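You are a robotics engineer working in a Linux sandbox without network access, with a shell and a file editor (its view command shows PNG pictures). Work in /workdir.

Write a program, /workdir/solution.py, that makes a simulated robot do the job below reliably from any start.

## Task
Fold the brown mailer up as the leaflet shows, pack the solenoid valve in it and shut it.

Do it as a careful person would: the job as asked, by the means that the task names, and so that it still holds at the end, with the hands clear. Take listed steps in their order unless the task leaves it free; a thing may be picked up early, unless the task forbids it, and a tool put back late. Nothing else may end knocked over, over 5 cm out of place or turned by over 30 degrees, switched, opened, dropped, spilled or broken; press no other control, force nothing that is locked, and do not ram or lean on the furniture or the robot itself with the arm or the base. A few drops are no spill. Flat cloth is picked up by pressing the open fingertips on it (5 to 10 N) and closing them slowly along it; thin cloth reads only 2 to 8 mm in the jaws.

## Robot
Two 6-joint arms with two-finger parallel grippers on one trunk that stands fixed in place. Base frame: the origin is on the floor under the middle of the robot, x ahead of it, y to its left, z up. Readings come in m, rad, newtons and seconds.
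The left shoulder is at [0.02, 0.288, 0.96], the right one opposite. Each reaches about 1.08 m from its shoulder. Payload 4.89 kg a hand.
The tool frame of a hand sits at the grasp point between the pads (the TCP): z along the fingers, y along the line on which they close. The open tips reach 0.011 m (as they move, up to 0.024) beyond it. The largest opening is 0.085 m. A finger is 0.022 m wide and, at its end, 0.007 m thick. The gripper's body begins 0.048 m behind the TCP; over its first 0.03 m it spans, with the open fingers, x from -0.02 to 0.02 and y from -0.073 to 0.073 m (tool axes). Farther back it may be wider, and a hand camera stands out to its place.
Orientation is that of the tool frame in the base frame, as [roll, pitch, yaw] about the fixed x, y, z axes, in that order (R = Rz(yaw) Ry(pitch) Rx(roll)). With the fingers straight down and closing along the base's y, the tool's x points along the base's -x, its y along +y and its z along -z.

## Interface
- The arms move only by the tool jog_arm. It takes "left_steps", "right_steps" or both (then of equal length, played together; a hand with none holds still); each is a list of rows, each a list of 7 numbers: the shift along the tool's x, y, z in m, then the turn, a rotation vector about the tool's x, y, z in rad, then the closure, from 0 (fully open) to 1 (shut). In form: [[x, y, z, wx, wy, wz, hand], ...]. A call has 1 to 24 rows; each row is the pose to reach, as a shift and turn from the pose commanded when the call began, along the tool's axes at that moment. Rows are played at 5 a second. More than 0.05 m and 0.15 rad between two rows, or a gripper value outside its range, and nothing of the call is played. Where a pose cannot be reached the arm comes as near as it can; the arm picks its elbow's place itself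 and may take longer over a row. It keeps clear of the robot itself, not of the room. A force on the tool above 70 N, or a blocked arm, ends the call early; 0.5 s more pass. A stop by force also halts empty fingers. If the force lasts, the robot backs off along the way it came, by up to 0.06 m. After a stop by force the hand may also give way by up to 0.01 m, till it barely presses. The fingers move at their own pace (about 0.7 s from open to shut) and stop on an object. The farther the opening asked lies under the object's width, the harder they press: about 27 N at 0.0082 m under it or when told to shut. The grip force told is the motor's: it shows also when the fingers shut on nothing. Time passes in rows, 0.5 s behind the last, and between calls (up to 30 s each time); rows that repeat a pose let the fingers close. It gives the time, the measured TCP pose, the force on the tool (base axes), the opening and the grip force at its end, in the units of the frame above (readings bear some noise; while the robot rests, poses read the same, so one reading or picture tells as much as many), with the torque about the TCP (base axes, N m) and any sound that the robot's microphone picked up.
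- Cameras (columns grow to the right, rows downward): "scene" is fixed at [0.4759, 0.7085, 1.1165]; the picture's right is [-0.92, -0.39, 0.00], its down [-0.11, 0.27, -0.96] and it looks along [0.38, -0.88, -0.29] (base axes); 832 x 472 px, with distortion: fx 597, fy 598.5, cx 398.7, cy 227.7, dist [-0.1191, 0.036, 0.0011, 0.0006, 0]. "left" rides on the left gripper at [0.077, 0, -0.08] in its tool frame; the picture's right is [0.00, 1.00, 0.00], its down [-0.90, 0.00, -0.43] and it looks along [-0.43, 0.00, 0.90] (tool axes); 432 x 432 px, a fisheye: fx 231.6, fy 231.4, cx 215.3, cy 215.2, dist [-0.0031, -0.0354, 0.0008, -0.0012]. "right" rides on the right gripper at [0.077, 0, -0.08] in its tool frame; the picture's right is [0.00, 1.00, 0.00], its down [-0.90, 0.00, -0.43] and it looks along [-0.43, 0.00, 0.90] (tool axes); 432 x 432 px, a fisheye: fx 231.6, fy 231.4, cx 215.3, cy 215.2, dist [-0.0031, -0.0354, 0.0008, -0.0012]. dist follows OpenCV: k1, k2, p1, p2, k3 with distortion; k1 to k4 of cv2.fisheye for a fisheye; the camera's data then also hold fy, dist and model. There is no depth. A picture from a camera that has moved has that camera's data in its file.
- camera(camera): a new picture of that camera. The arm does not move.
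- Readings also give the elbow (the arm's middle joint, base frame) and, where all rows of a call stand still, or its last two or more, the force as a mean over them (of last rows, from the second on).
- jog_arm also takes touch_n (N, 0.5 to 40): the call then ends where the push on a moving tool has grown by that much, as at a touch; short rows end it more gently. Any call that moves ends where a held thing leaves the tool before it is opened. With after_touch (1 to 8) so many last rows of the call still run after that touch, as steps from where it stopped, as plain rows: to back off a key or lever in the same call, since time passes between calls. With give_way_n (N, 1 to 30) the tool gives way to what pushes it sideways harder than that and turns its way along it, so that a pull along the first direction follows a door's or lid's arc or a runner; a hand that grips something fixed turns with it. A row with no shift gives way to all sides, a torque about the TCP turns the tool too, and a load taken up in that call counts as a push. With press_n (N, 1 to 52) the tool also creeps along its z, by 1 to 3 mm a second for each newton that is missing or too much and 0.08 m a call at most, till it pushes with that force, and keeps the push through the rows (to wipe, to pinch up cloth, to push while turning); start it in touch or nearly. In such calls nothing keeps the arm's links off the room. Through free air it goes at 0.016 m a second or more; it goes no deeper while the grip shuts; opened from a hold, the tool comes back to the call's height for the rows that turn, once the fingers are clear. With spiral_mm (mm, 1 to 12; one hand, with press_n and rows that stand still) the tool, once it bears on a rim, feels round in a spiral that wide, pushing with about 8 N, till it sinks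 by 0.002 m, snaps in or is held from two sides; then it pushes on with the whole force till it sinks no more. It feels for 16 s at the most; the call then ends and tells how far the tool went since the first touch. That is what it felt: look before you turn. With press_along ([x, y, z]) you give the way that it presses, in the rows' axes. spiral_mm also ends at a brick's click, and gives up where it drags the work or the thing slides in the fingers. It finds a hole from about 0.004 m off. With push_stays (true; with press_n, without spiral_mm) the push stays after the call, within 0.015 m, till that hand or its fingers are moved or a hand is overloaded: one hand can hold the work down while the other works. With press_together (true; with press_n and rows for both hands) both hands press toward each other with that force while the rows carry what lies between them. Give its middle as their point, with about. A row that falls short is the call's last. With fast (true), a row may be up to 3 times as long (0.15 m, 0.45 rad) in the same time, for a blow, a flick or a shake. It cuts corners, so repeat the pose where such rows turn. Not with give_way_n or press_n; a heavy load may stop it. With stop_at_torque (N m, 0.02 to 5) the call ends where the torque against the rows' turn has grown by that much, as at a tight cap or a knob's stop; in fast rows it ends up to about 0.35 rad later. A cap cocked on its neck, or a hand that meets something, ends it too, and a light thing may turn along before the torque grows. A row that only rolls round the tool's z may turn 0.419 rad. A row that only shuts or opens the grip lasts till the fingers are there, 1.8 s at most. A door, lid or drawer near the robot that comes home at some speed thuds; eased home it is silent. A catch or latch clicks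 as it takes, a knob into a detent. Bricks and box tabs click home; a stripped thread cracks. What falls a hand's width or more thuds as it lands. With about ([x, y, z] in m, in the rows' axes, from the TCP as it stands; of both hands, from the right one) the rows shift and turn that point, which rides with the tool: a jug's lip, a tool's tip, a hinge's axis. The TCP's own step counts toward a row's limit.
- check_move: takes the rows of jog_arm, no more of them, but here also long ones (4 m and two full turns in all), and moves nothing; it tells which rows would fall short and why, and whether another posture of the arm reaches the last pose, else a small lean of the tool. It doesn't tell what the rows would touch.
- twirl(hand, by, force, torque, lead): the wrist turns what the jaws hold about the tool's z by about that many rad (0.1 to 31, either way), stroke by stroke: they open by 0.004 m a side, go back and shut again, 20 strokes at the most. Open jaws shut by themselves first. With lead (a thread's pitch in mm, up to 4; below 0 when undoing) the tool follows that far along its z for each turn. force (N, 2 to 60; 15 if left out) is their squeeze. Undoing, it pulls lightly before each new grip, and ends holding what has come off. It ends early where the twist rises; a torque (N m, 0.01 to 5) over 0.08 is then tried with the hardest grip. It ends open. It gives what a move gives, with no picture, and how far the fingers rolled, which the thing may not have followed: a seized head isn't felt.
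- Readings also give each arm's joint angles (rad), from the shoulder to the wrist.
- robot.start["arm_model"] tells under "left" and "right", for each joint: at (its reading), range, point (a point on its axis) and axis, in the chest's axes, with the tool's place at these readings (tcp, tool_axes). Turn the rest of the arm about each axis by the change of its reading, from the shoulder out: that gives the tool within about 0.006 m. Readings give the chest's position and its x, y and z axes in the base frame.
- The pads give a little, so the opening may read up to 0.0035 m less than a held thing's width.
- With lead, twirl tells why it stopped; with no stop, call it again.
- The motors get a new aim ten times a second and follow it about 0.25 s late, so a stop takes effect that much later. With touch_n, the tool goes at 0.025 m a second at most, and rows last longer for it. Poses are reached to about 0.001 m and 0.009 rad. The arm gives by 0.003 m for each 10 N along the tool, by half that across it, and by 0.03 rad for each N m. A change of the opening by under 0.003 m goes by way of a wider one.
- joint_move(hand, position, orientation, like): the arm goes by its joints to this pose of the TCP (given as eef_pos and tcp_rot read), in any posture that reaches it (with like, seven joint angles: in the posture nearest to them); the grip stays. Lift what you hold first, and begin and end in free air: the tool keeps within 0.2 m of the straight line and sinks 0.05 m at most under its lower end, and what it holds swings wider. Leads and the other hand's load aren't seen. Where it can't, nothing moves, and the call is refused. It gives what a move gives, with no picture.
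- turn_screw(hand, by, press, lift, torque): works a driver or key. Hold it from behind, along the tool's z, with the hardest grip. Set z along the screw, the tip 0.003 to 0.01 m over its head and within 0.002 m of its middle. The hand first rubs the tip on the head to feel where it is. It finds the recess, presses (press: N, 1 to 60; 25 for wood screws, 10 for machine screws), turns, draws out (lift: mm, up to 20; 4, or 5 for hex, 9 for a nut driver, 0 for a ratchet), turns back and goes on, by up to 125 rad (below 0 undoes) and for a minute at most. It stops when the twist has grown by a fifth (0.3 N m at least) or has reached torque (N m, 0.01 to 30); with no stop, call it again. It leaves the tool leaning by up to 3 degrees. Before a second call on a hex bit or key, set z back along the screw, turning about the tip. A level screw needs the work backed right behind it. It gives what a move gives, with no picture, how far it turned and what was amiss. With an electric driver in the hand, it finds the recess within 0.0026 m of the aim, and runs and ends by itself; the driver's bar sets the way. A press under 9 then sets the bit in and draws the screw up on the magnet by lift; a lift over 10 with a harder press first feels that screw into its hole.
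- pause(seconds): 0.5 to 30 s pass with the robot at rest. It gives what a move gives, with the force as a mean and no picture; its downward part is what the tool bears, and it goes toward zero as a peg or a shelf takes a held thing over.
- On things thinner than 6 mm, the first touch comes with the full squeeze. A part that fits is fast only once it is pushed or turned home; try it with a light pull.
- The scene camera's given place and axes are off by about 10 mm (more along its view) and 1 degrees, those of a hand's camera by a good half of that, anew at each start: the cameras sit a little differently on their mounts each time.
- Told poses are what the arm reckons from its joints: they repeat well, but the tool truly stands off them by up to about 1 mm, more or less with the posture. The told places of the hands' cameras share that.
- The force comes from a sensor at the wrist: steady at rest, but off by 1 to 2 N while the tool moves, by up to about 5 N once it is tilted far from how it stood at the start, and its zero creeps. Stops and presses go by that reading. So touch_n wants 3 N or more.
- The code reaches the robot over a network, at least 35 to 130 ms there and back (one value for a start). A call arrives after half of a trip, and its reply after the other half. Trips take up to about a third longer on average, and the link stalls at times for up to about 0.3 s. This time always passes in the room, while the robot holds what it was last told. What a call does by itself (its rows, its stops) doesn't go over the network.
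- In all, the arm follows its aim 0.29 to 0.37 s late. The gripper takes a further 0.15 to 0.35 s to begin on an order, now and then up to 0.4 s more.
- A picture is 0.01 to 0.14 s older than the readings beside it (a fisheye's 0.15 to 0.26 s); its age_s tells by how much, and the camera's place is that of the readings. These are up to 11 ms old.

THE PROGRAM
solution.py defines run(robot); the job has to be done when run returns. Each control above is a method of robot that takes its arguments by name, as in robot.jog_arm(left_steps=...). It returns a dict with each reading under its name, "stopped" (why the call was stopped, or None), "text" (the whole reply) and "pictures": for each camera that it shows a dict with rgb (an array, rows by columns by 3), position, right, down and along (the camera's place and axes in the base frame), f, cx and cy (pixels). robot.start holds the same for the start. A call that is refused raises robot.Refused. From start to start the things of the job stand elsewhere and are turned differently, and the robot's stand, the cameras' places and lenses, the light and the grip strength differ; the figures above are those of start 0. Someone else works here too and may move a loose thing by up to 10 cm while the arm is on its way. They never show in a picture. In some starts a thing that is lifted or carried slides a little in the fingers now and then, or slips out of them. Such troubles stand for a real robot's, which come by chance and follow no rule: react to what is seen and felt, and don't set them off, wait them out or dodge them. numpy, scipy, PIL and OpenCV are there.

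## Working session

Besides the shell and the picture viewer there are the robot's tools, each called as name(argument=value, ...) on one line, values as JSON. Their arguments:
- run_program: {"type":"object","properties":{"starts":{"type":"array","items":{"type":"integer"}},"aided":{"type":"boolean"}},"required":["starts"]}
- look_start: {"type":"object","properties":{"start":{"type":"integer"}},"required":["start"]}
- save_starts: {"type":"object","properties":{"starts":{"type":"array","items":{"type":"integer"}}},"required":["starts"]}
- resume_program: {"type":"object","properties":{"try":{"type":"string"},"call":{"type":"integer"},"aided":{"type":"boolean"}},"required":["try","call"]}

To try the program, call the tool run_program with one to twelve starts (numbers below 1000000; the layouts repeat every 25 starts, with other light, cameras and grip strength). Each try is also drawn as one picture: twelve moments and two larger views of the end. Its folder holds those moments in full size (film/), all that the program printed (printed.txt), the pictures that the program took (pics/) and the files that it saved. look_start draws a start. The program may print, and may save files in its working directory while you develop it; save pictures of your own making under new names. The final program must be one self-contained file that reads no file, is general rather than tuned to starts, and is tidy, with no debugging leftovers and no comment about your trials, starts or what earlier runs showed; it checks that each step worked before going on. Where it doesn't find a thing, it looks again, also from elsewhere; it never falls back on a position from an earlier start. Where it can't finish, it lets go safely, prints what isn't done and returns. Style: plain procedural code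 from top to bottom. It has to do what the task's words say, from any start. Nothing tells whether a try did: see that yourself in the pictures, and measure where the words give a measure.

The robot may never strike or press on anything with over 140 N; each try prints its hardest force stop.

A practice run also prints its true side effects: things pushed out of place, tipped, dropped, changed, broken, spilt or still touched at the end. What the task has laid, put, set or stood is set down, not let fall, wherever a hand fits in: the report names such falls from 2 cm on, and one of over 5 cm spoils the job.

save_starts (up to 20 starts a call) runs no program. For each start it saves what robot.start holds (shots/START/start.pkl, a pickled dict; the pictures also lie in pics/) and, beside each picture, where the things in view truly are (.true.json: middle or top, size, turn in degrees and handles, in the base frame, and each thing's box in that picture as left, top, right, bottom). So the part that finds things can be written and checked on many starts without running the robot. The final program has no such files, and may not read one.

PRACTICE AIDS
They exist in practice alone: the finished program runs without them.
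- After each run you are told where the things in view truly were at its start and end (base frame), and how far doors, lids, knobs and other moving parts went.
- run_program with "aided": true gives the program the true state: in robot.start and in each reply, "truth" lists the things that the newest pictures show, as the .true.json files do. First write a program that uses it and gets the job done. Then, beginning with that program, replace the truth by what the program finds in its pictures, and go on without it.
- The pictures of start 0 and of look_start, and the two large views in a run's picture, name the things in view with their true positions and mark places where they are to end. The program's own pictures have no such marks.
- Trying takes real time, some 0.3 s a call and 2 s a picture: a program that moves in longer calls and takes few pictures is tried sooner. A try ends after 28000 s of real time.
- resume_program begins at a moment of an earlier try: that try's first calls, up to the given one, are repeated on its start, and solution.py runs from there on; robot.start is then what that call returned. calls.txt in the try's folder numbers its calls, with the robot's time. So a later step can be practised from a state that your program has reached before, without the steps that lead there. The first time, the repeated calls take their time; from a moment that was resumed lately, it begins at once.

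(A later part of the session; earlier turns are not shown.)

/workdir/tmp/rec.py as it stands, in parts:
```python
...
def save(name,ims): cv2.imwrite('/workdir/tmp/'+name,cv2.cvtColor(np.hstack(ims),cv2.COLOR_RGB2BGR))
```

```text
truly, at the start (base frame, m): brown mailer middle [0.726, -0.041, 0.741], turned -89.0 degrees; solenoid valve middle [0.801, -0.371, 0.753], turned 144.0 degrees; brown mailer inside top [0.73, -0.041, 0.743], turned -89.0 degrees; brown mailer left inner wall middle [0.722, 0.141, 0.741], turned to 0.0 degrees (shut 90.0, open 0.0); brown mailer left wall top middle [0.722, 0.111, 0.741], turned to 0.0 degrees (shut 90.0, open 0.0); brown mailer left outer wall middle [0.723, 0.08, 0.741], turned to -0.0 degrees (shut 90.0, open 0.0); brown mailer left front ear middle [0.643, 0.07, 0.741], turned to -0.0 degrees (shut 90.0, open 0.0); brown mailer left back ear middle [0.803, 0.074, 0.741], turned to 0.0 degrees (shut 90.0, open 0.0); brown mailer front wall middle [0.645, -0.043, 0.741], turned to -0.0 degrees (shut 90.0, open 0.0); brown mailer left lid wing middle [0.886, 0.065, 0.741], turned to 0.0 degrees (shut 90.0, open 0.0); brown mailer back wall middle [0.808, -0.039, 0.741], turned to -0.0 degrees (shut 90.0, open 0.0); brown mailer lid middle [0.888, -0.037, 0.741], turned to -0.0 degrees (shut 90.0, open 0.0); brown mailer right front ear middle [0.649, -0.157, 0.741], turned to -0.0 degrees (shut 90.0, open 0.0); brown mailer right inner wall middle [0.731, -0.223, 0.741], turned to 0.0 degrees (shut 90.0, open 0.0); brown mailer right wall top middle [0.73, -0.193, 0.741], turned to 0.0 degrees (shut 90.0, open 0.0); brown mailer right outer wall middle [0.729, -0.162, 0.741], turned to -0.0 degrees (shut 90.0, open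 0.0)
truly, at the end (base frame, m): brown mailer left wall top middle [0.707, 0.089, 0.796], turned to 90.9 degrees (shut 90.0, open 0.0); brown mailer right wall top middle [0.709, -0.092, 0.797], turned to 88.1 degrees (shut 90.0, open 0.0); brown mailer left outer wall middle [0.707, 0.092, 0.769], turned to 89.5 degrees (shut 90.0, open 0.0); brown mailer right outer wall middle [0.709, -0.095, 0.769], turned to 89.5 degrees (shut 90.0, open 0.0); brown mailer left lid wing middle [0.708, 0.079, 0.774], turned to 95.1 degrees (shut 90.0, open 0.0); brown mailer left inner wall middle [0.708, 0.085, 0.769], turned to 88.4 degrees (shut 90.0, open 0.0); brown mailer right inner wall middle [0.709, -0.088, 0.77], turned to 91.2 degrees (shut 90.0, open 0.0); brown mailer lid middle [0.709, -0.002, 0.794], turned to 91.1 degrees (shut 90.0, open 0.0); brown mailer front wall middle [0.654, -0.002, 0.769], turned to 88.5 degrees (shut 90.0, open 0.0); brown mailer tuck flap middle [0.657, -0.002, 0.768], turned to 88.4 degrees (shut 90.0, open 0.0); brown mailer back wall middle [0.762, -0.001, 0.769], turned to 91.4 degrees (shut 90.0, open 0.0)
truly, parts that move: brown mailer left inner wall turns from 90 (shut) to 0 (open) degrees: 0 at the start, 0 to 103.9 on the way, 88.4 at the end; brown mailer left wall top turns from 90 (shut) to 0 (open) degrees: 0 at the start, 0 to 99.3 on the way, 90.9 at the end; brown mailer left outer wall turns from 90 (shut) to 0 (open) degrees: -0 at the start, -0 to 90.4 on the way, 89.5 at the end; brown mailer left front ear turns from 90 (shut) to 0 (open) degrees: -0 at the start, -1.8 to 156.5 on the way, 89.5 at the end; brown mailer left back ear turns from 90 (shut) to 0 (open) degrees: 0 at the start, -1.1 to 154.1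 on the way, 89.5 at the end; brown mailer front wall turns from 90 (shut) to 0 (open) degrees: -0 at the start, -1.1 to 135.3 on the way, 88.5 at the end; brown mailer left lid wing turns from 90 (shut) to 0 (open) degrees: 0 at the start, -1.6 to 164.2 on the way, 95.1 at the end; brown mailer back wall turns from 90 (shut) to 0 (open) degrees: -0 at the start, -0.6 to 134.8 on the way, 91.4 at the end
The mailer is folded, packed and shut.

start 252: the program ran to its end; ended at 458 s after 219 calls; force stops 0; side effects: none; picture: runs/075_start252/film.png
truly, at the start (base frame, m): brown mailer middle [0.773, -0.018, 0.741], turned -94.0 degrees; solenoid valve middle [0.949, -0.243, 0.753], turned 119.0 degrees; brown mailer inside top [0.777, -0.018, 0.743], turned -94.0 degrees; brown mailer right inner wall middle [0.761, -0.2, 0.741], turned to 0.0 degrees (shut 90.0, open 0.0); brown mailer left front ear middle [0.7, 0.1, 0.741], turned to -0.0 degrees (shut 90.0, open 0.0); brown mailer right wall top middle [0.763, -0.17, 0.741], turned to 0.0 degrees (shut 90.0, open 0.0); brown mailer left inner wall middle [0.784, 0.164, 0.741], turned to 0.0 degrees (shut 90.0, open 0.0); brown mailer right front ear middle [0.686, -0.126, 0.741], turned to -0.0 degrees (shut 90.0, open 0.0); brown mailer left wall top middle [0.783, 0.134, 0.741], turned to 0.0 degrees (shut 90.0, open 0.0); brown mailer right outer wall middle [0.765, -0.139, 0.741], turned to -0.0 degrees (shut 90.0, open 0.0); brown mailer left outer wall middle [0.781, 0.103, 0.741], turned to -0.0 degrees (shut 90.0, open 0.0); brown mailer right back ear middle [0.846, -0.136, 0.741], turned to 0.0 degrees (shut 90.0, open 0.0); brown mailer front wall middle [0.692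, -0.013, 0.741], turned to -0.0 degrees (shut 90.0, open 0.0); brown mailer left back ear middle [0.86, 0.09, 0.741], turned to 0.0 degrees (shut 90.0, open 0.0); brown mailer right lid wing middle [0.928, -0.13, 0.741], turned to 0.0 degrees (shut 90.0, open 0.0); brown mailer back wall middle [0.854, -0.023, 0.741], turned to -0.0 degrees (shut 90.0, open 0.0)
truly, at the end (base frame, m): brown mailer left wall top middle [0.757, 0.092, 0.796], turned to 90.6 degrees (shut 90.0, open 0.0); brown mailer right wall top middle [0.76, -0.089, 0.797], turned to 89.1 degrees (shut 90.0, open 0.0); brown mailer left outer wall middle [0.757, 0.095, 0.769], turned to 89.5 degrees (shut 90.0, open 0.0); brown mailer right outer wall middle [0.76, -0.092, 0.769], turned to 89.5 degrees (shut 90.0, open 0.0); brown mailer left inner wall middle [0.757, 0.088, 0.769], turned to 88.7 degrees (shut 90.0, open 0.0); brown mailer right inner wall middle [0.76, -0.085, 0.77], turned to 90.2 degrees (shut 90.0, open 0.0); brown mailer lid middle [0.759, 0.002, 0.794], turned to 91.1 degrees (shut 90.0, open 0.0); brown mailer front wall middle [0.704, 0.001, 0.769], turned to 89.0 degrees (shut 90.0, open 0.0); brown mailer back wall middle [0.812, 0.003, 0.769], turned to 91.4 degrees (shut 90.0, open 0.0)
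truly, parts that move: brown mailer right inner wall turns from 90 (shut) to 0 (open) degrees: 0 at the start, 0 to 107.5 on the way, 90.2 at the end; brown mailer left front ear turns from 90 (shut) to 0 (open) degrees: -0 at the start, -0 to 155 on the way, 89.5 at the end; brown mailer right wall top turns from 90 (shut) to 0 (open) degrees: 0 at the start, 0 to 99.3 on the way, 89.1 at the end; brown mailer left inner wall turns from 90 (shut) to 0 (open) degrees: 0 at the start, 0 to 102.3 on the way, 88.7 at the end; brown mailer right front ear turns from 90 (shut) to 0 (open) degrees: -0 at the start, -0 to 156.8 on the way, 89.5 at the end; brown mailer left wall top turns from 90 (shut) to 0 (open) degrees: 0 at the start, 0 to 99.3 on the way, 90.6 at the end; brown mailer right outer wall turns from 90 (shut) to 0 (open) degrees: -0 at the start, -0 to 90.5 on the way, 89.5 at the end; brown mailer left outer wall turns from 90 (shut) to 0 (open) degrees: -0 at the start, -0 to 90.4 on the way, 89.5 at the end
The mailer is folded, packed and shut.

start 253: the program ran to its end; ended at 455 s after 221 calls; force stops 0; side effects: none; picture: runs/075_start253/film.png
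truly, at the start (base frame, m): brown mailer middle [0.78, 0.001, 0.741], turned -49.0 degrees; solenoid valve middle [0.833, -0.332, 0.753], turned 167.0 degrees; brown mailer inside top [0.783, 0.003, 0.743], turned -49.0 degrees; brown mailer left inner wall middle [0.661, 0.139, 0.741], turned to 0.0 degrees (shut 90.0, open 0.0); brown mailer left wall top middle [0.681, 0.116, 0.741], turned to 0.0 degrees (shut 90.0, open 0.0); brown mailer left front ear middle [0.645, 0.034, 0.741], turned to -0.0 degrees (shut 90.0, open 0.0); brown mailer left outer wall middle [0.701, 0.092, 0.741], turned to -0.0 degrees (shut 90.0, open 0.0); brown mailer left back ear middle [0.766, 0.139, 0.741], turned to 0.0 degrees (shut 90.0, open 0.0); brown mailer front wall middle [0.718, -0.052, 0.741], turned to 0.0 degrees (shut 90.0, open 0.0); brown mailer left lid wing middle [0.836, 0.184, 0.741], turned to 0.0 degrees (shut 90.0, open 0.0); brown mailer back wall middle [0.842, 0.054, 0.741], turned to -0.0 degrees (shut 90.0, open 0.0)
truly, at the end (base frame, m): brown mailer left wall top middle [0.707, 0.092, 0.797], turned to 89.9 degrees (shut 90.0, open 0.0); brown mailer right wall top middle [0.708, -0.089, 0.797], turned to 88.5 degrees (shut 90.0, open 0.0); brown mailer left outer wall middle [0.707, 0.095, 0.769], turned to 89.5 degrees (shut 90.0, open 0.0); brown mailer right outer wall middle [0.708, -0.092, 0.769], turned to 89.5 degrees (shut 90.0, open 0.0); brown mailer left inner wall middle [0.707, 0.088, 0.77], turned to 89.4 degrees (shut 90.0, open 0.0); brown mailer right inner wall middle [0.708, -0.085, 0.77], turned to 90.8 degrees (shut 90.0, open 0.0); brown mailer lid middle [0.708, 0.001, 0.794], turned to 91.1 degrees (shut 90.0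, open 0.0); brown mailer front wall middle [0.653, 0.001, 0.769], turned to 88.8 degrees (shut 90.0, open 0.0)
truly, parts that move: brown mailer left inner wall turns from 90 (shut) to 0 (open) degrees: 0 at the start, 0 to 105.2 on the way, 89.4 at the end; brown mailer left wall top turns from 90 (shut) to 0 (open) degrees: 0 at the start, 0 to 99.3 on the way, 89.9 at the end; brown mailer left front ear turns from 90 (shut) to 0 (open) degrees: -0 at the start, -0.7 to 155.8 on the way, 89.5 at the end; brown mailer left outer wall turns from 90 (shut) to 0 (open) degrees: -0 at the start, -0 to 90.5 on the way, 89.5 at the end; brown mailer left back ear turns from 90 (shut) to 0 (open) degrees: 0 at the start, -0.6 to 154.1 on the way, 89.5 at the end; brown mailer front wall turns from 90 (shut) to 0 (open) degrees: 0 at the start, -0.9 to 134.6 on the way, 88.8 at the end; brown mailer left lid wing turns from 90 (shut) to 0 (open) degrees: 0 at the start, -1 to 164.3 on the way, 95.1 at the end; brown mailer back wall turns from 90 (shut) to 0 (open) degrees: -0 at the start, -0.5 to 134.6 on the way, 91.4 at the end
The mailer is folded, packed and shut.

start 254: the program ran to its end; ended at 516 s after 254 calls; force stops 1, the hardest at 70 N; side effects: none; picture: runs/075_start254/film.png
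truly, at the start (base frame, m): brown mailer middle [0.789, -0.03, 0.741], turned 35.0 degrees; solenoid valve middle [0.903, -0.323, 0.753], turned 88.0 degrees; brown mailer inside top [0.787, -0.027, 0.743], turned 35.0 degrees; brown mailer left lid wing middle [0.613, 0.046, 0.741], turned to 0.0 degrees (shut 90.0, open 0.0); brown mailer tuck flap middle [0.655, 0.165, 0.741], turned to -0.0 degrees (shut 90.0, open 0.0); brown mailer lid middle [0.698, 0.103, 0.741], turned to -0.0 degrees (shut 90.0, open 0.0); brown mailer left back ear middle [0.651, -0.029, 0.741], turned to 0.0 degrees (shut 90.0, open 0.0); brown mailer back wall middle [0.743, 0.037, 0.741], turned to -0.0 degrees (shut 90.0, open 0.0); brown mailer right lid wing middle [0.781, 0.161, 0.741], turned to 0.0 degrees (shut 90.0, open 0.0); brown mailer left outer wall middle [0.69, -0.099, 0.741], turned to -0.0 degrees (shut 90.0, open 0.0); brown mailer left wall top middle [0.664, -0.116, 0.741], turned to 0.0 degrees (shut 90.0, open 0.0); brown mailer right back ear middle [0.838, 0.1, 0.741], turned to 0.0 degrees (shut 90.0, open 0.0); brown mailer left inner wall middle [0.639, -0.134, 0.741], turned to 0.0 degrees (shut 90.0, open 0.0)
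truly, at the end (base frame, m): brown mailer right wall top middle [0.713, -0.091, 0.797], turned to 87.7 degrees (shut 90.0, open 0.0); brown mailer left wall top middle [0.706, 0.09, 0.796], turned to 90.5 degrees (shut 90.0, open 0.0); brown mailer right outer wall middle [0.713, -0.094, 0.769], turned to 89.5 degrees (shut 90.0, open 0.0); brown mailer left outer wall middle [0.706, 0.093, 0.769], turned to 89.5 degrees (shut 90.0, open 0.0); brown mailer right inner wall middle [0.712, -0.087, 0.77], turned to 91.6 degrees (shut 90.0, open 0.0); brown mailer left inner wall middle [0.706, 0.086, 0.769], turned to 88.7 degrees (shut 90.0, open 0.0); brown mailer lid middle [0.709, -0.001, 0.794], turned to 91.1 degrees (shut 90.0, open 0.0); brown mailer front wall middle [0.655, -0.003, 0.769], turned to 88.4 degrees (shut 90.0, open 0.0); brown mailer tuck flap middle [0.658, -0.002, 0.768], turned to 88.4 degrees (shut 90.0, open 0.0)
truly, parts that move: brown mailer left lid wing turns from 90 (shut) to 0 (open) degrees: 0 at the start, -1.9 to 162.8 on the way, 94.3 at the end; brown mailer tuck flap turns from 90 (shut) to 0 (open) degrees: -0 at the start, -0.2 to 109.1 on the way, 88.4 at the end; brown mailer lid turns from 90 (shut) to 0 (open) degrees: -0 at the start, -10.6 to 91.2 on the way, 91.1 at the end; brown mailer left back ear turns from 90 (shut) to 0 (open) degrees: 0 at the start, -0.5 to 153.4 on the way, 89.5 at the end; brown mailer back wall turns from 90 (shut) to 0 (open) degrees: -0 at the start, -0.5 to 134.5 on the way, 91.4 at the end; brown mailer right lid wing turns from 90 (shut) to 0 (open) degrees: 0 at the start, -0.6 to 164.8 on the way, 95.5 at the end; brown mailer left outer wall turns from 90 (shut) to 0 (open) degrees: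 -0 at the start, -0 to 90.5 on the way, 89.5 at the end; brown mailer left wall top turns from 90 (shut) to 0 (open) degrees: 0 at the start, -0.1 to 99.3 on the way, 90.5 at the end
The mailer is folded, packed and shut.

start 255: the program ran to its end; ended at 469 s after 232 calls; force stops 0; side effects: none; picture: runs/075_start255/film.png
truly, at the start (base frame, m): brown mailer middle [0.745, 0.013, 0.741], turned -48.0 degrees; solenoid valve middle [0.851, -0.205, 0.753], turned -155.0 degrees; brown mailer inside top [0.748, 0.016, 0.743], turned -48.0 degrees; brown mailer left inner wall middle [0.623, 0.149, 0.741], turned to 0.0 degrees (shut 90.0, open 0.0); brown mailer left wall top middle [0.643, 0.126, 0.741], turned to 0.0 degrees (shut 90.0, open 0.0); brown mailer left outer wall middle [0.664, 0.103, 0.741], turned to -0.0 degrees (shut 90.0, open 0.0); brown mailer right front ear middle [0.761, -0.125, 0.741], turned to -0.0 degrees (shut 90.0, open 0.0); brown mailer left front ear middle [0.609, 0.044, 0.741], turned to -0.0 degrees (shut 90.0, open 0.0); brown mailer left back ear middle [0.728, 0.151, 0.741], turned to 0.0 degrees (shut 90.0, open 0.0); brown mailer right inner wall middle [0.866, -0.122, 0.741], turned to 0.0 degrees (shut 90.0, open 0.0); brown mailer front wall middle [0.684, -0.041, 0.741], turned to 0.0 degrees (shut 90.0, open 0.0); brown mailer right wall top middle [0.846, -0.1, 0.741], turned to 0.0 degrees (shut 90.0, open 0.0); brown mailer left lid wing middle [0.797, 0.197, 0.741], turned to 0.0 degrees (shut 90.0, open 0.0); brown mailer right outer wall middle [0.826, -0.077, 0.741], turned to -0.0 degrees (shut 90.0, open 0.0)
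truly, at the end (base frame, m): brown mailer left wall top middle [0.655, 0.092, 0.797], turned to 90.1 degrees (shut 90.0, open 0.0); brown mailer right wall top middle [0.664, -0.088, 0.797], turned to 88.0 degrees (shut 90.0, open 0.0); brown mailer left outer wall middle [0.655, 0.095, 0.769], turned to 89.5 degrees (shut 90.0, open 0.0); brown mailer right outer wall middle [0.664, -0.092, 0.769], turned to 89.5 degrees (shut 90.0, open 0.0); brown mailer left inner wall middle [0.656, 0.088, 0.769], turned to 89.1 degrees (shut 90.0, open 0.0); brown mailer right inner wall middle [0.664, -0.085, 0.77], turned to 91.3 degrees (shut 90.0, open 0.0); brown mailer lid middle [0.66, 0.002, 0.794], turned to 91.1 degrees (shut 90.0, open 0.0); brown mailer front wall middle [0.605, -0.001, 0.769], turned to 89.0 degrees (shut 90.0, open 0.0)
truly, parts that move: brown mailer left inner wall turns from 90 (shut) to 0 (open) degrees: 0 at the start, 0 to 109.2 on the way, 89.1 at the end; brown mailer left wall top turns from 90 (shut) to 0 (open) degrees: 0 at the start, -0.1 to 99.3 on the way, 90.1 at the end; brown mailer left outer wall turns from 90 (shut) to 0 (open) degrees: -0 at the start, -0 to 90.5 on the way, 89.5 at the end; brown mailer right front ear turns from 90 (shut) to 0 (open) degrees: -0 at the start, -1.3 to 155.6 on the way, 89.5 at the end; brown mailer left front ear turns from 90 (shut) to 0 (open) degrees: -0 at the start, -1.3 to 157.5 on the way, 89.5 at the end; brown mailer left back ear turns from 90 (shut) to 0 (open) degrees: 0 at the start, -0.6 to 153.4 on the way, 89.5 at the end; brown mailer right inner wall turns from 90 (shut) to 0 (open) degrees: 0 at the start, 0 to 109.3 on the way, 91.3 at the end; brown mailer front wall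 turns from 90 (shut) to 0 (open) degrees: 0 at the start, -0.9 to 135 on the way, 89 at the end
The mailer is folded, packed and shut.

start 256: the program ran to its end; ended at 475 s after 226 calls; force stops 0; side effects: none; picture: runs/075_start256/film.png
truly, at the start (base frame, m): brown mailer middle [0.727, 0.037, 0.741], turned -63.0 degrees; solenoid valve middle [0.938, -0.218, 0.753], turned 97.0 degrees; brown mailer inside top [0.731, 0.039, 0.743], turned -63.0 degrees; brown mailer left front ear middle [0.604, 0.102, 0.741], turned to -0.0 degrees (shut 90.0, open 0.0); brown mailer left inner wall middle [0.645, 0.199, 0.741], turned to 0.0 degrees (shut 90.0, open 0.0); brown mailer left wall top middle [0.658, 0.172, 0.741], turned to 0.0 degrees (shut 90.0, open 0.0); brown mailer left outer wall middle [0.672, 0.145, 0.741], turned to -0.0 degrees (shut 90.0, open 0.0); brown mailer right front ear middle [0.707, -0.1, 0.741], turned to -0.0 degrees (shut 90.0, open 0.0); brown mailer left back ear middle [0.747, 0.175, 0.741], turned to 0.0 degrees (shut 90.0, open 0.0); brown mailer front wall middle [0.655, 0.0, 0.741], turned to 0.0 degrees (shut 90.0, open 0.0); brown mailer right inner wall middle [0.81, -0.125, 0.741], turned to 0.0 degrees (shut 90.0, open 0.0); brown mailer right wall top middle [0.796, -0.098, 0.741], turned to 0.0 degrees (shut 90.0, open 0.0); brown mailer right outer wall middle [0.782, -0.071, 0.741], turned to -0.0 degrees (shut 90.0, open 0.0); brown mailer back wall middle [0.8, 0.074, 0.741], turned to -0.0 degrees (shut 90.0, open 0.0); brown mailer left lid wing middle [0.826, 0.201, 0.741], turned to 0.0 degrees (shut 90.0, open 0.0); brown mailer right back ear middle [0.85, -0.028, 0.741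], turned to 0.0 degrees (shut 90.0, open 0.0)
truly, at the end (base frame, m): brown mailer left wall top middle [0.656, 0.093, 0.797], turned to 89.8 degrees (shut 90.0, open 0.0); brown mailer right wall top middle [0.655, -0.087, 0.797], turned to 88.5 degrees (shut 90.0, open 0.0); brown mailer left outer wall middle [0.656, 0.096, 0.769], turned to 89.5 degrees (shut 90.0, open 0.0); brown mailer right outer wall middle [0.655, -0.091, 0.769], turned to 89.5 degrees (shut 90.0, open 0.0); brown mailer left inner wall middle [0.656, 0.089, 0.77], turned to 89.4 degrees (shut 90.0, open 0.0); brown mailer right inner wall middle [0.655, -0.084, 0.77], turned to 90.8 degrees (shut 90.0, open 0.0); brown mailer lid middle [0.656, 0.003, 0.794], turned to 91.1 degrees (shut 90.0, open 0.0); brown mailer front wall middle [0.601, 0.003, 0.769], turned to 88.5 degrees (shut 90.0, open 0.0)
truly, parts that move: brown mailer left front ear turns from 90 (shut) to 0 (open) degrees: -0 at the start, -0 to 155.3 on the way, 89.5 at the end; brown mailer left inner wall turns from 90 (shut) to 0 (open) degrees: 0 at the start, 0 to 109.3 on the way, 89.4 at the end; brown mailer left wall top turns from 90 (shut) to 0 (open) degrees: 0 at the start, 0 to 99 on the way, 89.8 at the end; brown mailer left outer wall turns from 90 (shut) to 0 (open) degrees: -0 at the start, -0 to 90.5 on the way, 89.5 at the end; brown mailer right front ear turns from 90 (shut) to 0 (open) degrees: -0 at the start, -0.1 to 156.9 on the way, 89.5 at the end; brown mailer left back ear turns from 90 (shut) to 0 (open) degrees: 0 at the start, -0.4 to 153.7 on the way, 89.5 at the end; brown mailer front wall turns from 90 (shut) to 0 (open) degrees: 0 at the start, -1 to 134.1 on the way, 88.5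 at the end; brown mailer right inner wall turns from 90 (shut) to 0 (open) degrees: 0 at the start, 0 to 108.5 on the way, 90.8 at the end
The mailer is folded, packed and shut.

start 257: the program ran to its end; ended at 503 s after 243 calls; force stops 0; side effects: none; picture: runs/075_start257/film.png
truly, at the start (base frame, m): brown mailer middle [0.755, -0.081, 0.741], turned -88.0 degrees; solenoid valve middle [0.885, -0.391, 0.753], turned -27.0 degrees; brown mailer inside top [0.759, -0.081, 0.743], turned -88.0 degrees; brown mailer right front ear middle [0.68, -0.198, 0.741], turned to -0.0 degrees (shut 90.0, open 0.0); brown mailer left front ear middle [0.67, 0.029, 0.741], turned to -0.0 degrees (shut 90.0, open 0.0); brown mailer right inner wall middle [0.763, -0.263, 0.741], turned to 0.0 degrees (shut 90.0, open 0.0); brown mailer right wall top middle [0.761, -0.232, 0.741], turned to 0.0 degrees (shut 90.0, open 0.0); brown mailer right outer wall middle [0.76, -0.202, 0.741], turned to -0.0 degrees (shut 90.0, open 0.0); brown mailer left inner wall middle [0.747, 0.101, 0.741], turned to 0.0 degrees (shut 90.0, open 0.0); brown mailer left wall top middle [0.748, 0.071, 0.741], turned to 0.0 degrees (shut 90.0, open 0.0); brown mailer left outer wall middle [0.75, 0.04, 0.741], turned to -0.0 degrees (shut 90.0, open 0.0); brown mailer front wall middle [0.674, -0.084, 0.741], turned to 0.0 degrees (shut 90.0, open 0.0); brown mailer right back ear middle [0.84, -0.191, 0.741], turned to 0.0 degrees (shut 90.0, open 0.0); brown mailer left back ear middle [0.83, 0.036, 0.741], turned to 0.0 degrees (shut 90.0, open 0.0); brown mailer back wall middle [0.836, -0.077, 0.741], turned to -0.0 degrees (shut 90.0, open 0.0)
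truly, at the end (base frame, m): brown mailer left wall top middle [0.7, 0.094, 0.797], turned to 89.8 degrees (shut 90.0, open 0.0); brown mailer right wall top middle [0.706, -0.086, 0.797], turned to 86.5 degrees (shut 90.0, open 0.0); brown mailer left outer wall middle [0.7, 0.098, 0.769], turned to 89.5 degrees (shut 90.0, open 0.0); brown mailer right outer wall middle [0.706, -0.089, 0.769], turned to 89.5 degrees (shut 90.0, open 0.0); brown mailer left lid wing middle [0.701, 0.085, 0.774], turned to 94.4 degrees (shut 90.0, open 0.0); brown mailer left inner wall middle [0.7, 0.09, 0.77], turned to 89.5 degrees (shut 90.0, open 0.0); brown mailer right inner wall middle [0.706, -0.082, 0.77], turned to 92.7 degrees (shut 90.0, open 0.0); brown mailer lid middle [0.703, 0.004, 0.794], turned to 91.1 degrees (shut 90.0, open 0.0); brown mailer front wall middle [0.648, 0.002, 0.769], turned to 87.6 degrees (shut 90.0, open 0.0); brown mailer tuck flap middle [0.652, 0.003, 0.768], turned to 88.4 degrees (shut 90.0, open 0.0); brown mailer back wall middle [0.756, 0.006, 0.769], turned to 91.4 degrees (shut 90.0, open 0.0)
truly, parts that move: brown mailer right front ear turns from 90 (shut) to 0 (open) degrees: -0 at the start, -0.1 to 157.7 on the way, 89.4 at the end; brown mailer left front ear turns from 90 (shut) to 0 (open) degrees: -0 at the start, -0 to 156.7 on the way, 89.4 at the end; brown mailer right inner wall turns from 90 (shut) to 0 (open) degrees: 0 at the start, 0 to 110 on the way, 92.7 at the end; brown mailer right wall top turns from 90 (shut) to 0 (open) degrees: 0 at the start, 0 to 94.7 on the way, 86.5 at the end; brown mailer right outer wall turns from 90 (shut) to 0 (open) degrees: -0 at the start, -0 to 90.5 on the way, 89.5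 at the end; brown mailer left inner wall turns from 90 (shut) to 0 (open) degrees: 0 at the start, 0 to 108.8 on the way, 89.5 at the end; brown mailer left wall top turns from 90 (shut) to 0 (open) degrees: 0 at the start, 0 to 91.5 on the way, 89.8 at the end; brown mailer left outer wall turns from 90 (shut) to 0 (open) degrees: -0 at the start, -0 to 90.5 on the way, 89.5 at the end
The mailer is folded, packed and shut.

start 258: the program ran to its end; ended at 480 s after 234 calls; force stops 0; side effects: none; picture: runs/075_start258/film.png
truly, at the start (base frame, m): brown mailer middle [0.751, 0.125, 0.741], turned -102.0 degrees; solenoid valve middle [0.817, -0.196, 0.753], turned 111.0 degrees; brown mailer inside top [0.755, 0.124, 0.743], turned -102.0 degrees; brown mailer left front ear middle [0.696, 0.252, 0.741], turned to -0.0 degrees (shut 90.0, open 0.0); brown mailer front wall middle [0.671, 0.142, 0.741], turned to 0.0 degrees (shut 90.0, open 0.0); brown mailer right inner wall middle [0.712, -0.054, 0.741], turned to 0.0 degrees (shut 90.0, open 0.0); brown mailer left outer wall middle [0.776, 0.243, 0.741], turned to -0.0 degrees (shut 90.0, open 0.0); brown mailer left wall top middle [0.782, 0.273, 0.741], turned to 0.0 degrees (shut 90.0, open 0.0); brown mailer right wall top middle [0.719, -0.024, 0.741], turned to 0.0 degrees (shut 90.0, open 0.0); brown mailer left inner wall middle [0.789, 0.303, 0.741], turned to 0.0 degrees (shut 90.0, open 0.0); brown mailer right outer wall middle [0.725, 0.006, 0.741], turned to -0.0 degrees (shut 90.0, open 0.0); brown mailer right front ear middle [0.649, 0.03, 0.741], turned to -0.0 degrees (shut 90.0, open 0.0); brown mailer right back ear middle [0.805, -0.003, 0.741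], turned to 0.0 degrees (shut 90.0, open 0.0); brown mailer left back ear middle [0.853, 0.219, 0.741], turned to 0.0 degrees (shut 90.0, open 0.0); brown mailer back wall middle [0.831, 0.107, 0.741], turned to -0.0 degrees (shut 90.0, open 0.0); brown mailer right lid wing middle [0.888, -0.009, 0.741], turned to 0.0 degrees (shut 90.0, open 0.0)
truly, at the end (base frame, m): brown mailer right wall top middle [0.71, -0.089, 0.797], turned to 88.2 degrees (shut 90.0, open 0.0); brown mailer left wall top middle [0.704, 0.092, 0.797], turned to 90.2 degrees (shut 90.0, open 0.0); brown mailer left outer wall middle [0.704, 0.095, 0.769], turned to 89.5 degrees (shut 90.0, open 0.0); brown mailer right outer wall middle [0.71, -0.092, 0.769], turned to 89.5 degrees (shut 90.0, open 0.0); brown mailer right inner wall middle [0.71, -0.085, 0.77], turned to 91.1 degrees (shut 90.0, open 0.0); brown mailer left inner wall middle [0.704, 0.088, 0.769], turned to 89.1 degrees (shut 90.0, open 0.0); brown mailer lid middle [0.707, 0.001, 0.794], turned to 91.1 degrees (shut 90.0, open 0.0); brown mailer front wall middle [0.653, -0.001, 0.769], turned to 88.9 degrees (shut 90.0, open 0.0)
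truly, parts that move: brown mailer left front ear turns from 90 (shut) to 0 (open) degrees: -0 at the start, -0.1 to 156.5 on the way, 89.5 at the end; brown mailer front wall turns from 90 (shut) to 0 (open) degrees: 0 at the start, -1 to 134.2 on the way, 88.9 at the end; brown mailer right inner wall turns from 90 (shut) to 0 (open) degrees: 0 at the start, 0 to 110.1 on the way, 91.1 at the end; brown mailer left outer wall turns from 90 (shut) to 0 (open) degrees: -0 at the start, -0 to 90.5 on the way, 89.5 at the end; brown mailer left wall top turns from 90 (shut) to 0 (open) degrees: 0 at the start, 0 to 99.3 on the way, 90.2 at the end; brown mailer right wall top turns from 90 (shut) to 0 (open) degrees: 0 at the start, 0 to 99.3 on the way, 88.2 at the end; brown mailer left inner wall turns from 90 (shut) to 0 (open) degrees: 0 at the start, -0.1 to 108.3 on the way, 89.1 at the end; brown mailer right outer wall turns from 90 (shut) to 0 (open) degrees: -0 at the start, -0 to 90.5 on the way, 89.5 at the end
The mailer is folded, packed and shut.

start 259: the program ran to its end; ended at 470 s after 227 calls; force stops 0; side effects: none; picture: runs/075_start259/film.png
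truly, at the start (base frame, m): brown mailer middle [0.655, -0.272, 0.741], turned -88.0 degrees; solenoid valve middle [0.911, -0.48, 0.753], turned 37.0 degrees; brown mailer inside top [0.659, -0.272, 0.743], turned -88.0 degrees; brown mailer left inner wall middle [0.648, -0.09, 0.741], turned to 0.0 degrees (shut 90.0, open 0.0); brown mailer right inner wall middle [0.663, -0.454, 0.741], turned to 0.0 degrees (shut 90.0, open 0.0); brown mailer left wall top middle [0.649, -0.12, 0.741], turned to 0.0 degrees (shut 90.0, open 0.0); brown mailer left front ear middle [0.571, -0.162, 0.741], turned to -0.0 degrees (shut 90.0, open 0.0); brown mailer left outer wall middle [0.65, -0.151, 0.741], turned to -0.0 degrees (shut 90.0, open 0.0); brown mailer right wall top middle [0.662, -0.424, 0.741], turned to 0.0 degrees (shut 90.0, open 0.0); brown mailer right front ear middle [0.58, -0.389, 0.741], turned to -0.0 degrees (shut 90.0, open 0.0); brown mailer right outer wall middle [0.66, -0.393, 0.741], turned to -0.0 degrees (shut 90.0, open 0.0); brown mailer left back ear middle [0.731, -0.155, 0.741], turned to 0.0 degrees (shut 90.0, open 0.0); brown mailer front wall middle [0.574, -0.275, 0.741], turned to -0.0 degrees (shut 90.0, open 0.0); brown mailer right back ear middle [0.74, -0.382, 0.741], turned to 0.0 degrees (shut 90.0, open 0.0); brown mailer left lid wing middle [0.813, -0.163, 0.741], turned to 0.0 degrees (shut 90.0, open 0.0); brown mailer back wall middle [0.737, -0.268, 0.741], turned to -0.0 degrees (shut 90.0, open 0.0)
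truly, at the end (base frame, m): brown mailer left wall top middle [0.65, 0.092, 0.796], turned to 90.6 degrees (shut 90.0, open 0.0); brown mailer right wall top middle [0.654, -0.088, 0.797], turned to 88.4 degrees (shut 90.0, open 0.0); brown mailer left outer wall middle [0.65, 0.095, 0.769], turned to 89.5 degrees (shut 90.0, open 0.0); brown mailer right outer wall middle [0.654, -0.092, 0.769], turned to 89.5 degrees (shut 90.0, open 0.0); brown mailer left inner wall middle [0.65, 0.088, 0.769], turned to 88.7 degrees (shut 90.0, open 0.0); brown mailer right inner wall middle [0.654, -0.084, 0.77], turned to 90.8 degrees (shut 90.0, open 0.0); brown mailer lid middle [0.652, 0.002, 0.794], turned to 91.1 degrees (shut 90.0, open 0.0); brown mailer front wall middle [0.597, 0.001, 0.769], turned to 89.0 degrees (shut 90.0, open 0.0)
truly, parts that move: brown mailer left inner wall turns from 90 (shut) to 0 (open) degrees: 0 at the start, 0 to 108.2 on the way, 88.7 at the end; brown mailer right inner wall turns from 90 (shut) to 0 (open) degrees: 0 at the start, 0 to 107.3 on the way, 90.8 at the end; brown mailer left wall top turns from 90 (shut) to 0 (open) degrees: 0 at the start, 0 to 99.2 on the way, 90.6 at the end; brown mailer left front ear turns from 90 (shut) to 0 (open) degrees: -0 at the start, -0 to 157 on the way, 89.5 at the end; brown mailer left outer wall turns from 90 (shut) to 0 (open) degrees: -0 at the start, -0 to 90.5 on the way, 89.5 at the end; brown mailer right wall top turns from 90 (shut) to 0 (open) degrees: 0 at the start, 0 to 99.1 on the way, 88.4 at the end; brown mailer right front ear turns from 90 (shut) to 0 (open) degrees: -0 at the start, -0.1 to 156.6 on the way, 89.5 at the end; brown mailer right outer wall turns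 from 90 (shut) to 0 (open) degrees: -0 at the start, -0 to 90.5 on the way, 89.5 at the end
The mailer is folded, packed and shut.
```

```bash
cd /workdir && md5sum solution.py tmp/final_075.py && python3 sheet.py 075 && ls runs | tail -15
```

```text
ae648210ce805a83db08aa297b8198db  solution.py
ae648210ce805a83db08aa297b8198db  tmp/final_075.py
runs/075_start248 ['244'] The mailer is folded, packed and shut.
runs/075_start249 ['209', '231'] The mailer is folded, packed and shut.
runs/075_start250 ['211'] The mailer is folded, packed and shut.
runs/075_start251 ['197'] The mailer is folded, packed and shut.
runs/075_start252 ['203'] The mailer is folded, packed and shut.
runs/075_start253 ['205'] The mailer is folded, packed and shut.
runs/075_start254 ['243'] The mailer is folded, packed and shut.
runs/075_start255 ['216'] The mailer is folded, packed and shut.
runs/075_start256 ['211'] The mailer is folded, packed and shut.
runs/075_start257 ['230'] The mailer is folded, packed and shut.
runs/075_start258 ['199', '220'] The mailer is folded, packed and shut.
runs/075_start259 ['213'] The mailer is folded, packed and shut.
072_start247
073_start29
074_start29
075_start248
075_start249
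075_start250
075_start251
075_start252
075_start253
075_start254
075_start255
075_start256
075_start257
075_start258
075_start259
```

```bash
cd /workdir && ls runs/075_start254 && grep -n -i "force\|stop" runs/075_start254/calls.txt | head -20; cat runs/075_start254/printed.txt | head -40
```

```text
calls.txt
film
film.png
pics
printed.txt
solution.py
The mailer is folded, packed and shut.
```

View /workdir/tmp/sheet_075.png

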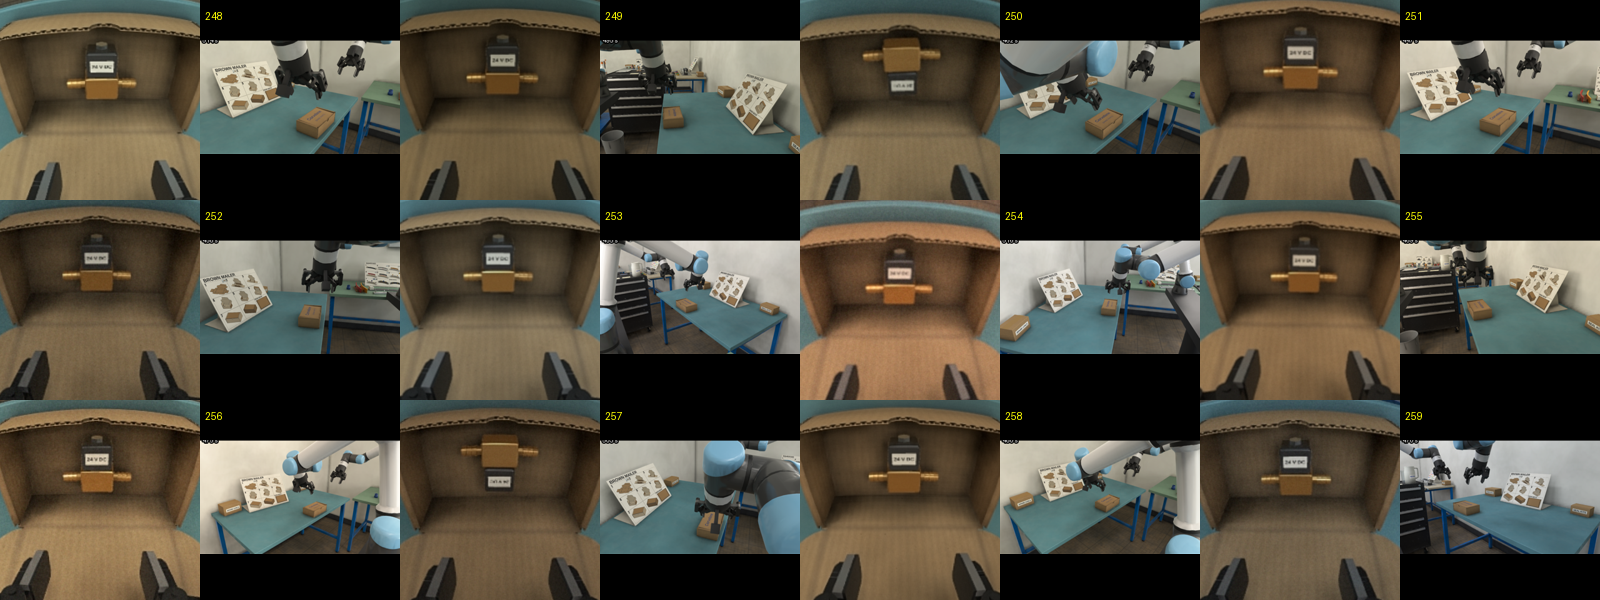

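```bash
cd /workdir && cut -c1-200 runs/075_start254/calls.txt | head -120; cat sheet.py
```

```text
1 3.5 s jog_arm
2 3.6 s camera
3 3.7 s camera
4 6.7 s jog_arm
5 6.8 s camera
6 7.0 s camera
7 11.8 s jog_arm
8 11.9 s camera
9 12.1 s camera
10 15.0 s jog_arm
11 15.2 s camera
12 15.3 s camera
13 19.5 s jog_arm
14 19.6 s camera
15 19.8 s camera
16 22.7 s jog_arm
17 24.2 s jog_arm
18 26.6 s jog_arm
19 28.1 s jog_arm
20 30.2 s jog_arm
21 30.3 s camera
22 30.5 s camera
23 33.3 s jog_arm
24 34.9 s jog_arm
25 37.2 s jog_arm
26 38.7 s jog_arm
27 40.9 s jog_arm
28 41.0 s camera
29 41.1 s camera
30 43.9 s jog_arm
31 45.4 s jog_arm
32 47.7 s jog_arm
33 49.2 s jog_arm
34 51.4 s jog_arm
35 51.5 s camera
36 51.6 s camera
37 54.5 s jog_arm
38 56.0 s jog_arm
39 58.4 s jog_arm
40 60.7 s jog_arm
41 62.2 s jog_arm
42 64.0 s jog_arm
43 66.1 s jog_arm
44 66.2 s camera
45 66.4 s camera
46 69.1 s jog_arm
47 70.7 s jog_arm
48 73.0 s jog_arm
49 74.5 s jog_arm
50 76.7 s jog_arm
51 76.8 s camera
52 76.9 s camera
53 79.6 s jog_arm
54 81.2 s jog_arm
55 83.5 s jog_arm
56 85.0 s jog_arm
57 87.1 s jog_arm
58 87.3 s camera
59 87.4 s camera
60 90.1 s jog_arm
61 91.7 s jog_arm
62 94.0 s jog_arm
63 95.5 s jog_arm
64 97.6 s jog_arm
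65 97.8 s camera
66 97.9 s camera
67 102.3 s jog_arm
68 103.8 s jog_arm
69 104.9 s jog_arm
70 107.2 s jog_arm
71 109.4 s jog_arm
72 114.1 s jog_arm
73 118.7 s pause
74 121.6 s jog_arm
75 122.9 s jog_arm
76 126.5 s jog_arm
77 127.6 s jog_arm
78 127.7 s camera
79 127.8 s camera
80 131.0 s jog_arm
81 133.1 s jog_arm
82 136.8 s jog_arm
83 141.4 s pause
84 144.3 s jog_arm
85 145.6 s jog_arm
86 148.2 s jog_arm
87 149.3 s jog_arm
88 149.4 s camera
89 149.6 s camera
90 152.1 s jog_arm
91 154.2 s jog_arm
92 159.6 s jog_arm
93 164.2 s pause
94 166.5 s jog_arm
95 170.8 s jog_arm
96 175.5 s pause
97 177.6 s jog_arm
98 178.9 s jog_arm
99 181.1 s jog_arm
100 182.3 s jog_arm
101 182.4 s camera
102 182.6 s camera
103 186.1 s jog_arm
104 188.2 s jog_arm
105 193.6 s jog_arm
106 198.2 s pause
107 200.5 s jog_arm
108 204.8 s jog_arm
109 209.5 s pause
110 211.6 s jog_arm
111 212.9 s jog_arm
112 215.2 s jog_arm
113 216.3 s jog_arm
114 216.4 s camera
115 216.6 s camera
116 220.9 s jog_arm
117 223.0 s jog_arm
118 225.9 s jog_arm
119 230.6 s pause
120 232.7 s jog_arm
"""sheet.py RUN: per start the last look into the open box and the end view; also counts the looks into the box."""
import sys, glob, json, re, os
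import numpy as np
from PIL import Image, ImageDraw
run = sys.argv[1]
dirs = sorted(glob.glob(f'runs/{run}_start*'))
W = 4
sheet = Image.new('RGB', (W * 400, ((len(dirs) + W - 1) // W) * 200))
for i, d in enumerate(dirs):
    pics = sorted(glob.glob(d + '/pics/*_right.json'))
    into = []
    for p in pics:
        j = json.load(open(p))
        a = np.array(j['along']); pos = np.array(j['position'])
        if a[2] < -0.55 and a[0] > 0.6 and abs(a[1]) < 0.25 and 0.90 < pos[2] < 0.96 and int(os.path.basename(p)[:3]) > 120:
            into.append((p, pos.round(3).tolist(), a.round(2).tolist()))
    print(d, [os.path.basename(p)[:3] for p, _, _ in into], open(d + '/printed.txt').read().strip()[-60:])
    x, y = (i % W) * 400, (i // W) * 200
    if into:
        sheet.paste(Image.open(into[-1][0][:-5] + '.png').crop((96, 60, 336, 300)).resize((200, 200)), (x, y))
    end = Image.open(sorted(glob.glob(d + '/film/*.png'))[-1])
    film = Image.open(d + '/film.png')
    sheet.paste(film.crop((960, 408, 1280, 590)).resize((200, 114)), (x + 200, y + 40))
    ImageDraw.Draw(sheet).text((x + 205, y + 10), d.split('start')[1], fill='yellow')
sheet.save(f'tmp/sheet_{run}.png')
```

```bash
cd /workdir && python3 - <<'E'
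from PIL import Image, ImageDraw
import glob
ims=[]
for d,ns in (('249',(209,231)),('258',(199,220))):
    fs=sorted(glob.glob(f'runs/075_start{d}/pics/*.png'))
    sel=[f for f in fs if ns[0]-12<=int(f.split('/')[-1][:3])<=ns[1]]
    print(d,[f.split('/')[-1] for f in sel])
    ims.append(sel)
W=max(len(s) for s in ims)
W=min(W,8)
sh=Image.new('RGB',(W*240,480))
for r,s in enumerate(ims):
    for c,f in enumerate(s[:W]):
        sh.paste(Image.open(f).convert('RGB').resize((240,240)),(c*240,r*240))
        ImageDraw.Draw(sh).text((c*240+4,r*240+4),f.split('start')[1],fill='yellow')
sh.save('tmp/second_075.png')
E
sed -n 120,300p runs/075_start254/calls.txt | tr '\n' ';' | cut -c1-3500
```

```text
249 ['200_left.png', '201_right.png', '203_right.png', '206_left.png', '207_right.png', '209_right.png', '213_right.png', '220_left.png', '228_left.png', '229_right.png', '231_right.png']
258 ['189_left.png', '190_right.png', '192_right.png', '196_left.png', '197_right.png', '199_right.png', '202_right.png', '210_left.png', '217_left.png', '218_right.png', '220_right.png']
120 232.7 s jog_arm;121 234.0 s jog_arm;122 236.5 s jog_arm;123 237.7 s jog_arm;124 237.8 s camera;125 237.9 s camera;126 241.2 s jog_arm;127 243.3 s jog_arm;128 247.1 s jog_arm;129 251.8 s pause;130 253.9 s jog_arm;131 255.2 s jog_arm;132 258.7 s jog_arm;133 259.8 s jog_arm;134 259.9 s camera;135 260.1 s camera;136 264.1 s jog_arm;137 265.4 s jog_arm;138 267.3 s jog_arm;139 268.6 s jog_arm;140 270.0 s jog_arm;141 272.1 s jog_arm;142 274.2 s jog_arm;143 279.1 s jog_arm;144 280.5 s jog_arm;145 281.8 s jog_arm;146 284.1 s jog_arm;147 287.6 s jog_arm;148 289.4 s jog_arm;149 293.7 s jog_arm;150 294.6 s jog_arm;151 296.8 s jog_arm;152 298.4 s pause;153 299.7 s jog_arm;154 301.1 s jog_arm;155 305.0 s jog_arm;156 306.1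 s jog_arm;157 306.2 s camera;158 306.4 s camera;159 311.7 s jog_arm;160 313.8 s jog_arm;161 316.0 s jog_arm;162 320.9 s jog_arm;163 323.2 s jog_arm;164 326.7 s jog_arm;165 328.5 s jog_arm;166 332.8 s jog_arm;167 333.7 s jog_arm;168 335.8 s jog_arm;169 337.4 s pause;170 338.8 s jog_arm;171 340.1 s jog_arm;172 343.4 s jog_arm;173 344.6 s jog_arm;174 344.7 s camera;175 344.9 s camera;176 348.4 s jog_arm;177 350.1 s jog_arm;178 351.8 s jog_arm;179 353.8 s jog_arm;180 355.7 s jog_arm;181 355.8 s camera;182 356.0 s camera;183 360.1 s jog_arm;184 360.2 s camera;185 361.8 s jog_arm;186 365.1 s jog_arm;187 365.2 s camera;188 366.3 s jog_arm;189 368.2 s jog_arm;190 370.6 s jog_arm;191 371.5 s jog_arm;192 374.2 s jog_arm;193 375.3 s jog_arm;194 375.5 s camera;195 378.7 s jog_arm;196 380.0 s jog_arm;197 381.8 s jog_arm;198 384.2 s jog_arm;199 385.5 s jog_arm;200 387.4 s jog_arm;201 387.5 s camera;202 387.7 s camera;203 389.8 s jog_arm;204 390.0 s camera;205 391.7 s jog_arm;206 395.9 s jog_arm;207 397.8 s jog_arm;208 401.5 s jog_arm;209 406.1 s pause;210 408.5 s jog_arm;211 413.4 s jog_arm;212 414.5 s jog_arm;213 414.6 s camera;214 414.8 s camera;215 419.2 s jog_arm;216 421.1 s jog_arm;217 424.9 s jog_arm;218 429.5 s pause;219 431.8 s jog_arm;220 436.8 s jog_arm;221 437.9 s jog_arm;222 438.0 s camera;223 438.2 s camera;224 442.6 s jog_arm;225 444.3 s jog_arm;226 446.4 s jog_arm;227 448.3 s jog_arm;228 451.9 s jog_arm;229 454.5 s pause;230 455.7 s jog_arm;231 457.0 s jog_arm;232 458.6 s jog_arm;233 460.6 s jog_arm;234 463.2 s pause;235 464.7 s jog_arm;236 471.1 s jog_arm;237 472.2 s jog_arm;238 472.3 s camera;239 472.5 s camera;240 477.5 s jog_arm;241 478.9 s jog_arm;242 484.2 s jog_arm;243 486.1 s jog_arm;244 488.2 s jog_arm;245 493.9 s pause;246 495.2 s jog_arm;247 500.8 s jog_arm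;248 506.4 s pause;249 510.2 s jog_arm;250 510.3 s camera;251 510.5 s camera;252 512.9 s jog_arm;253 514.5 s jog_arm;254 515.8 s jog_arm;
```

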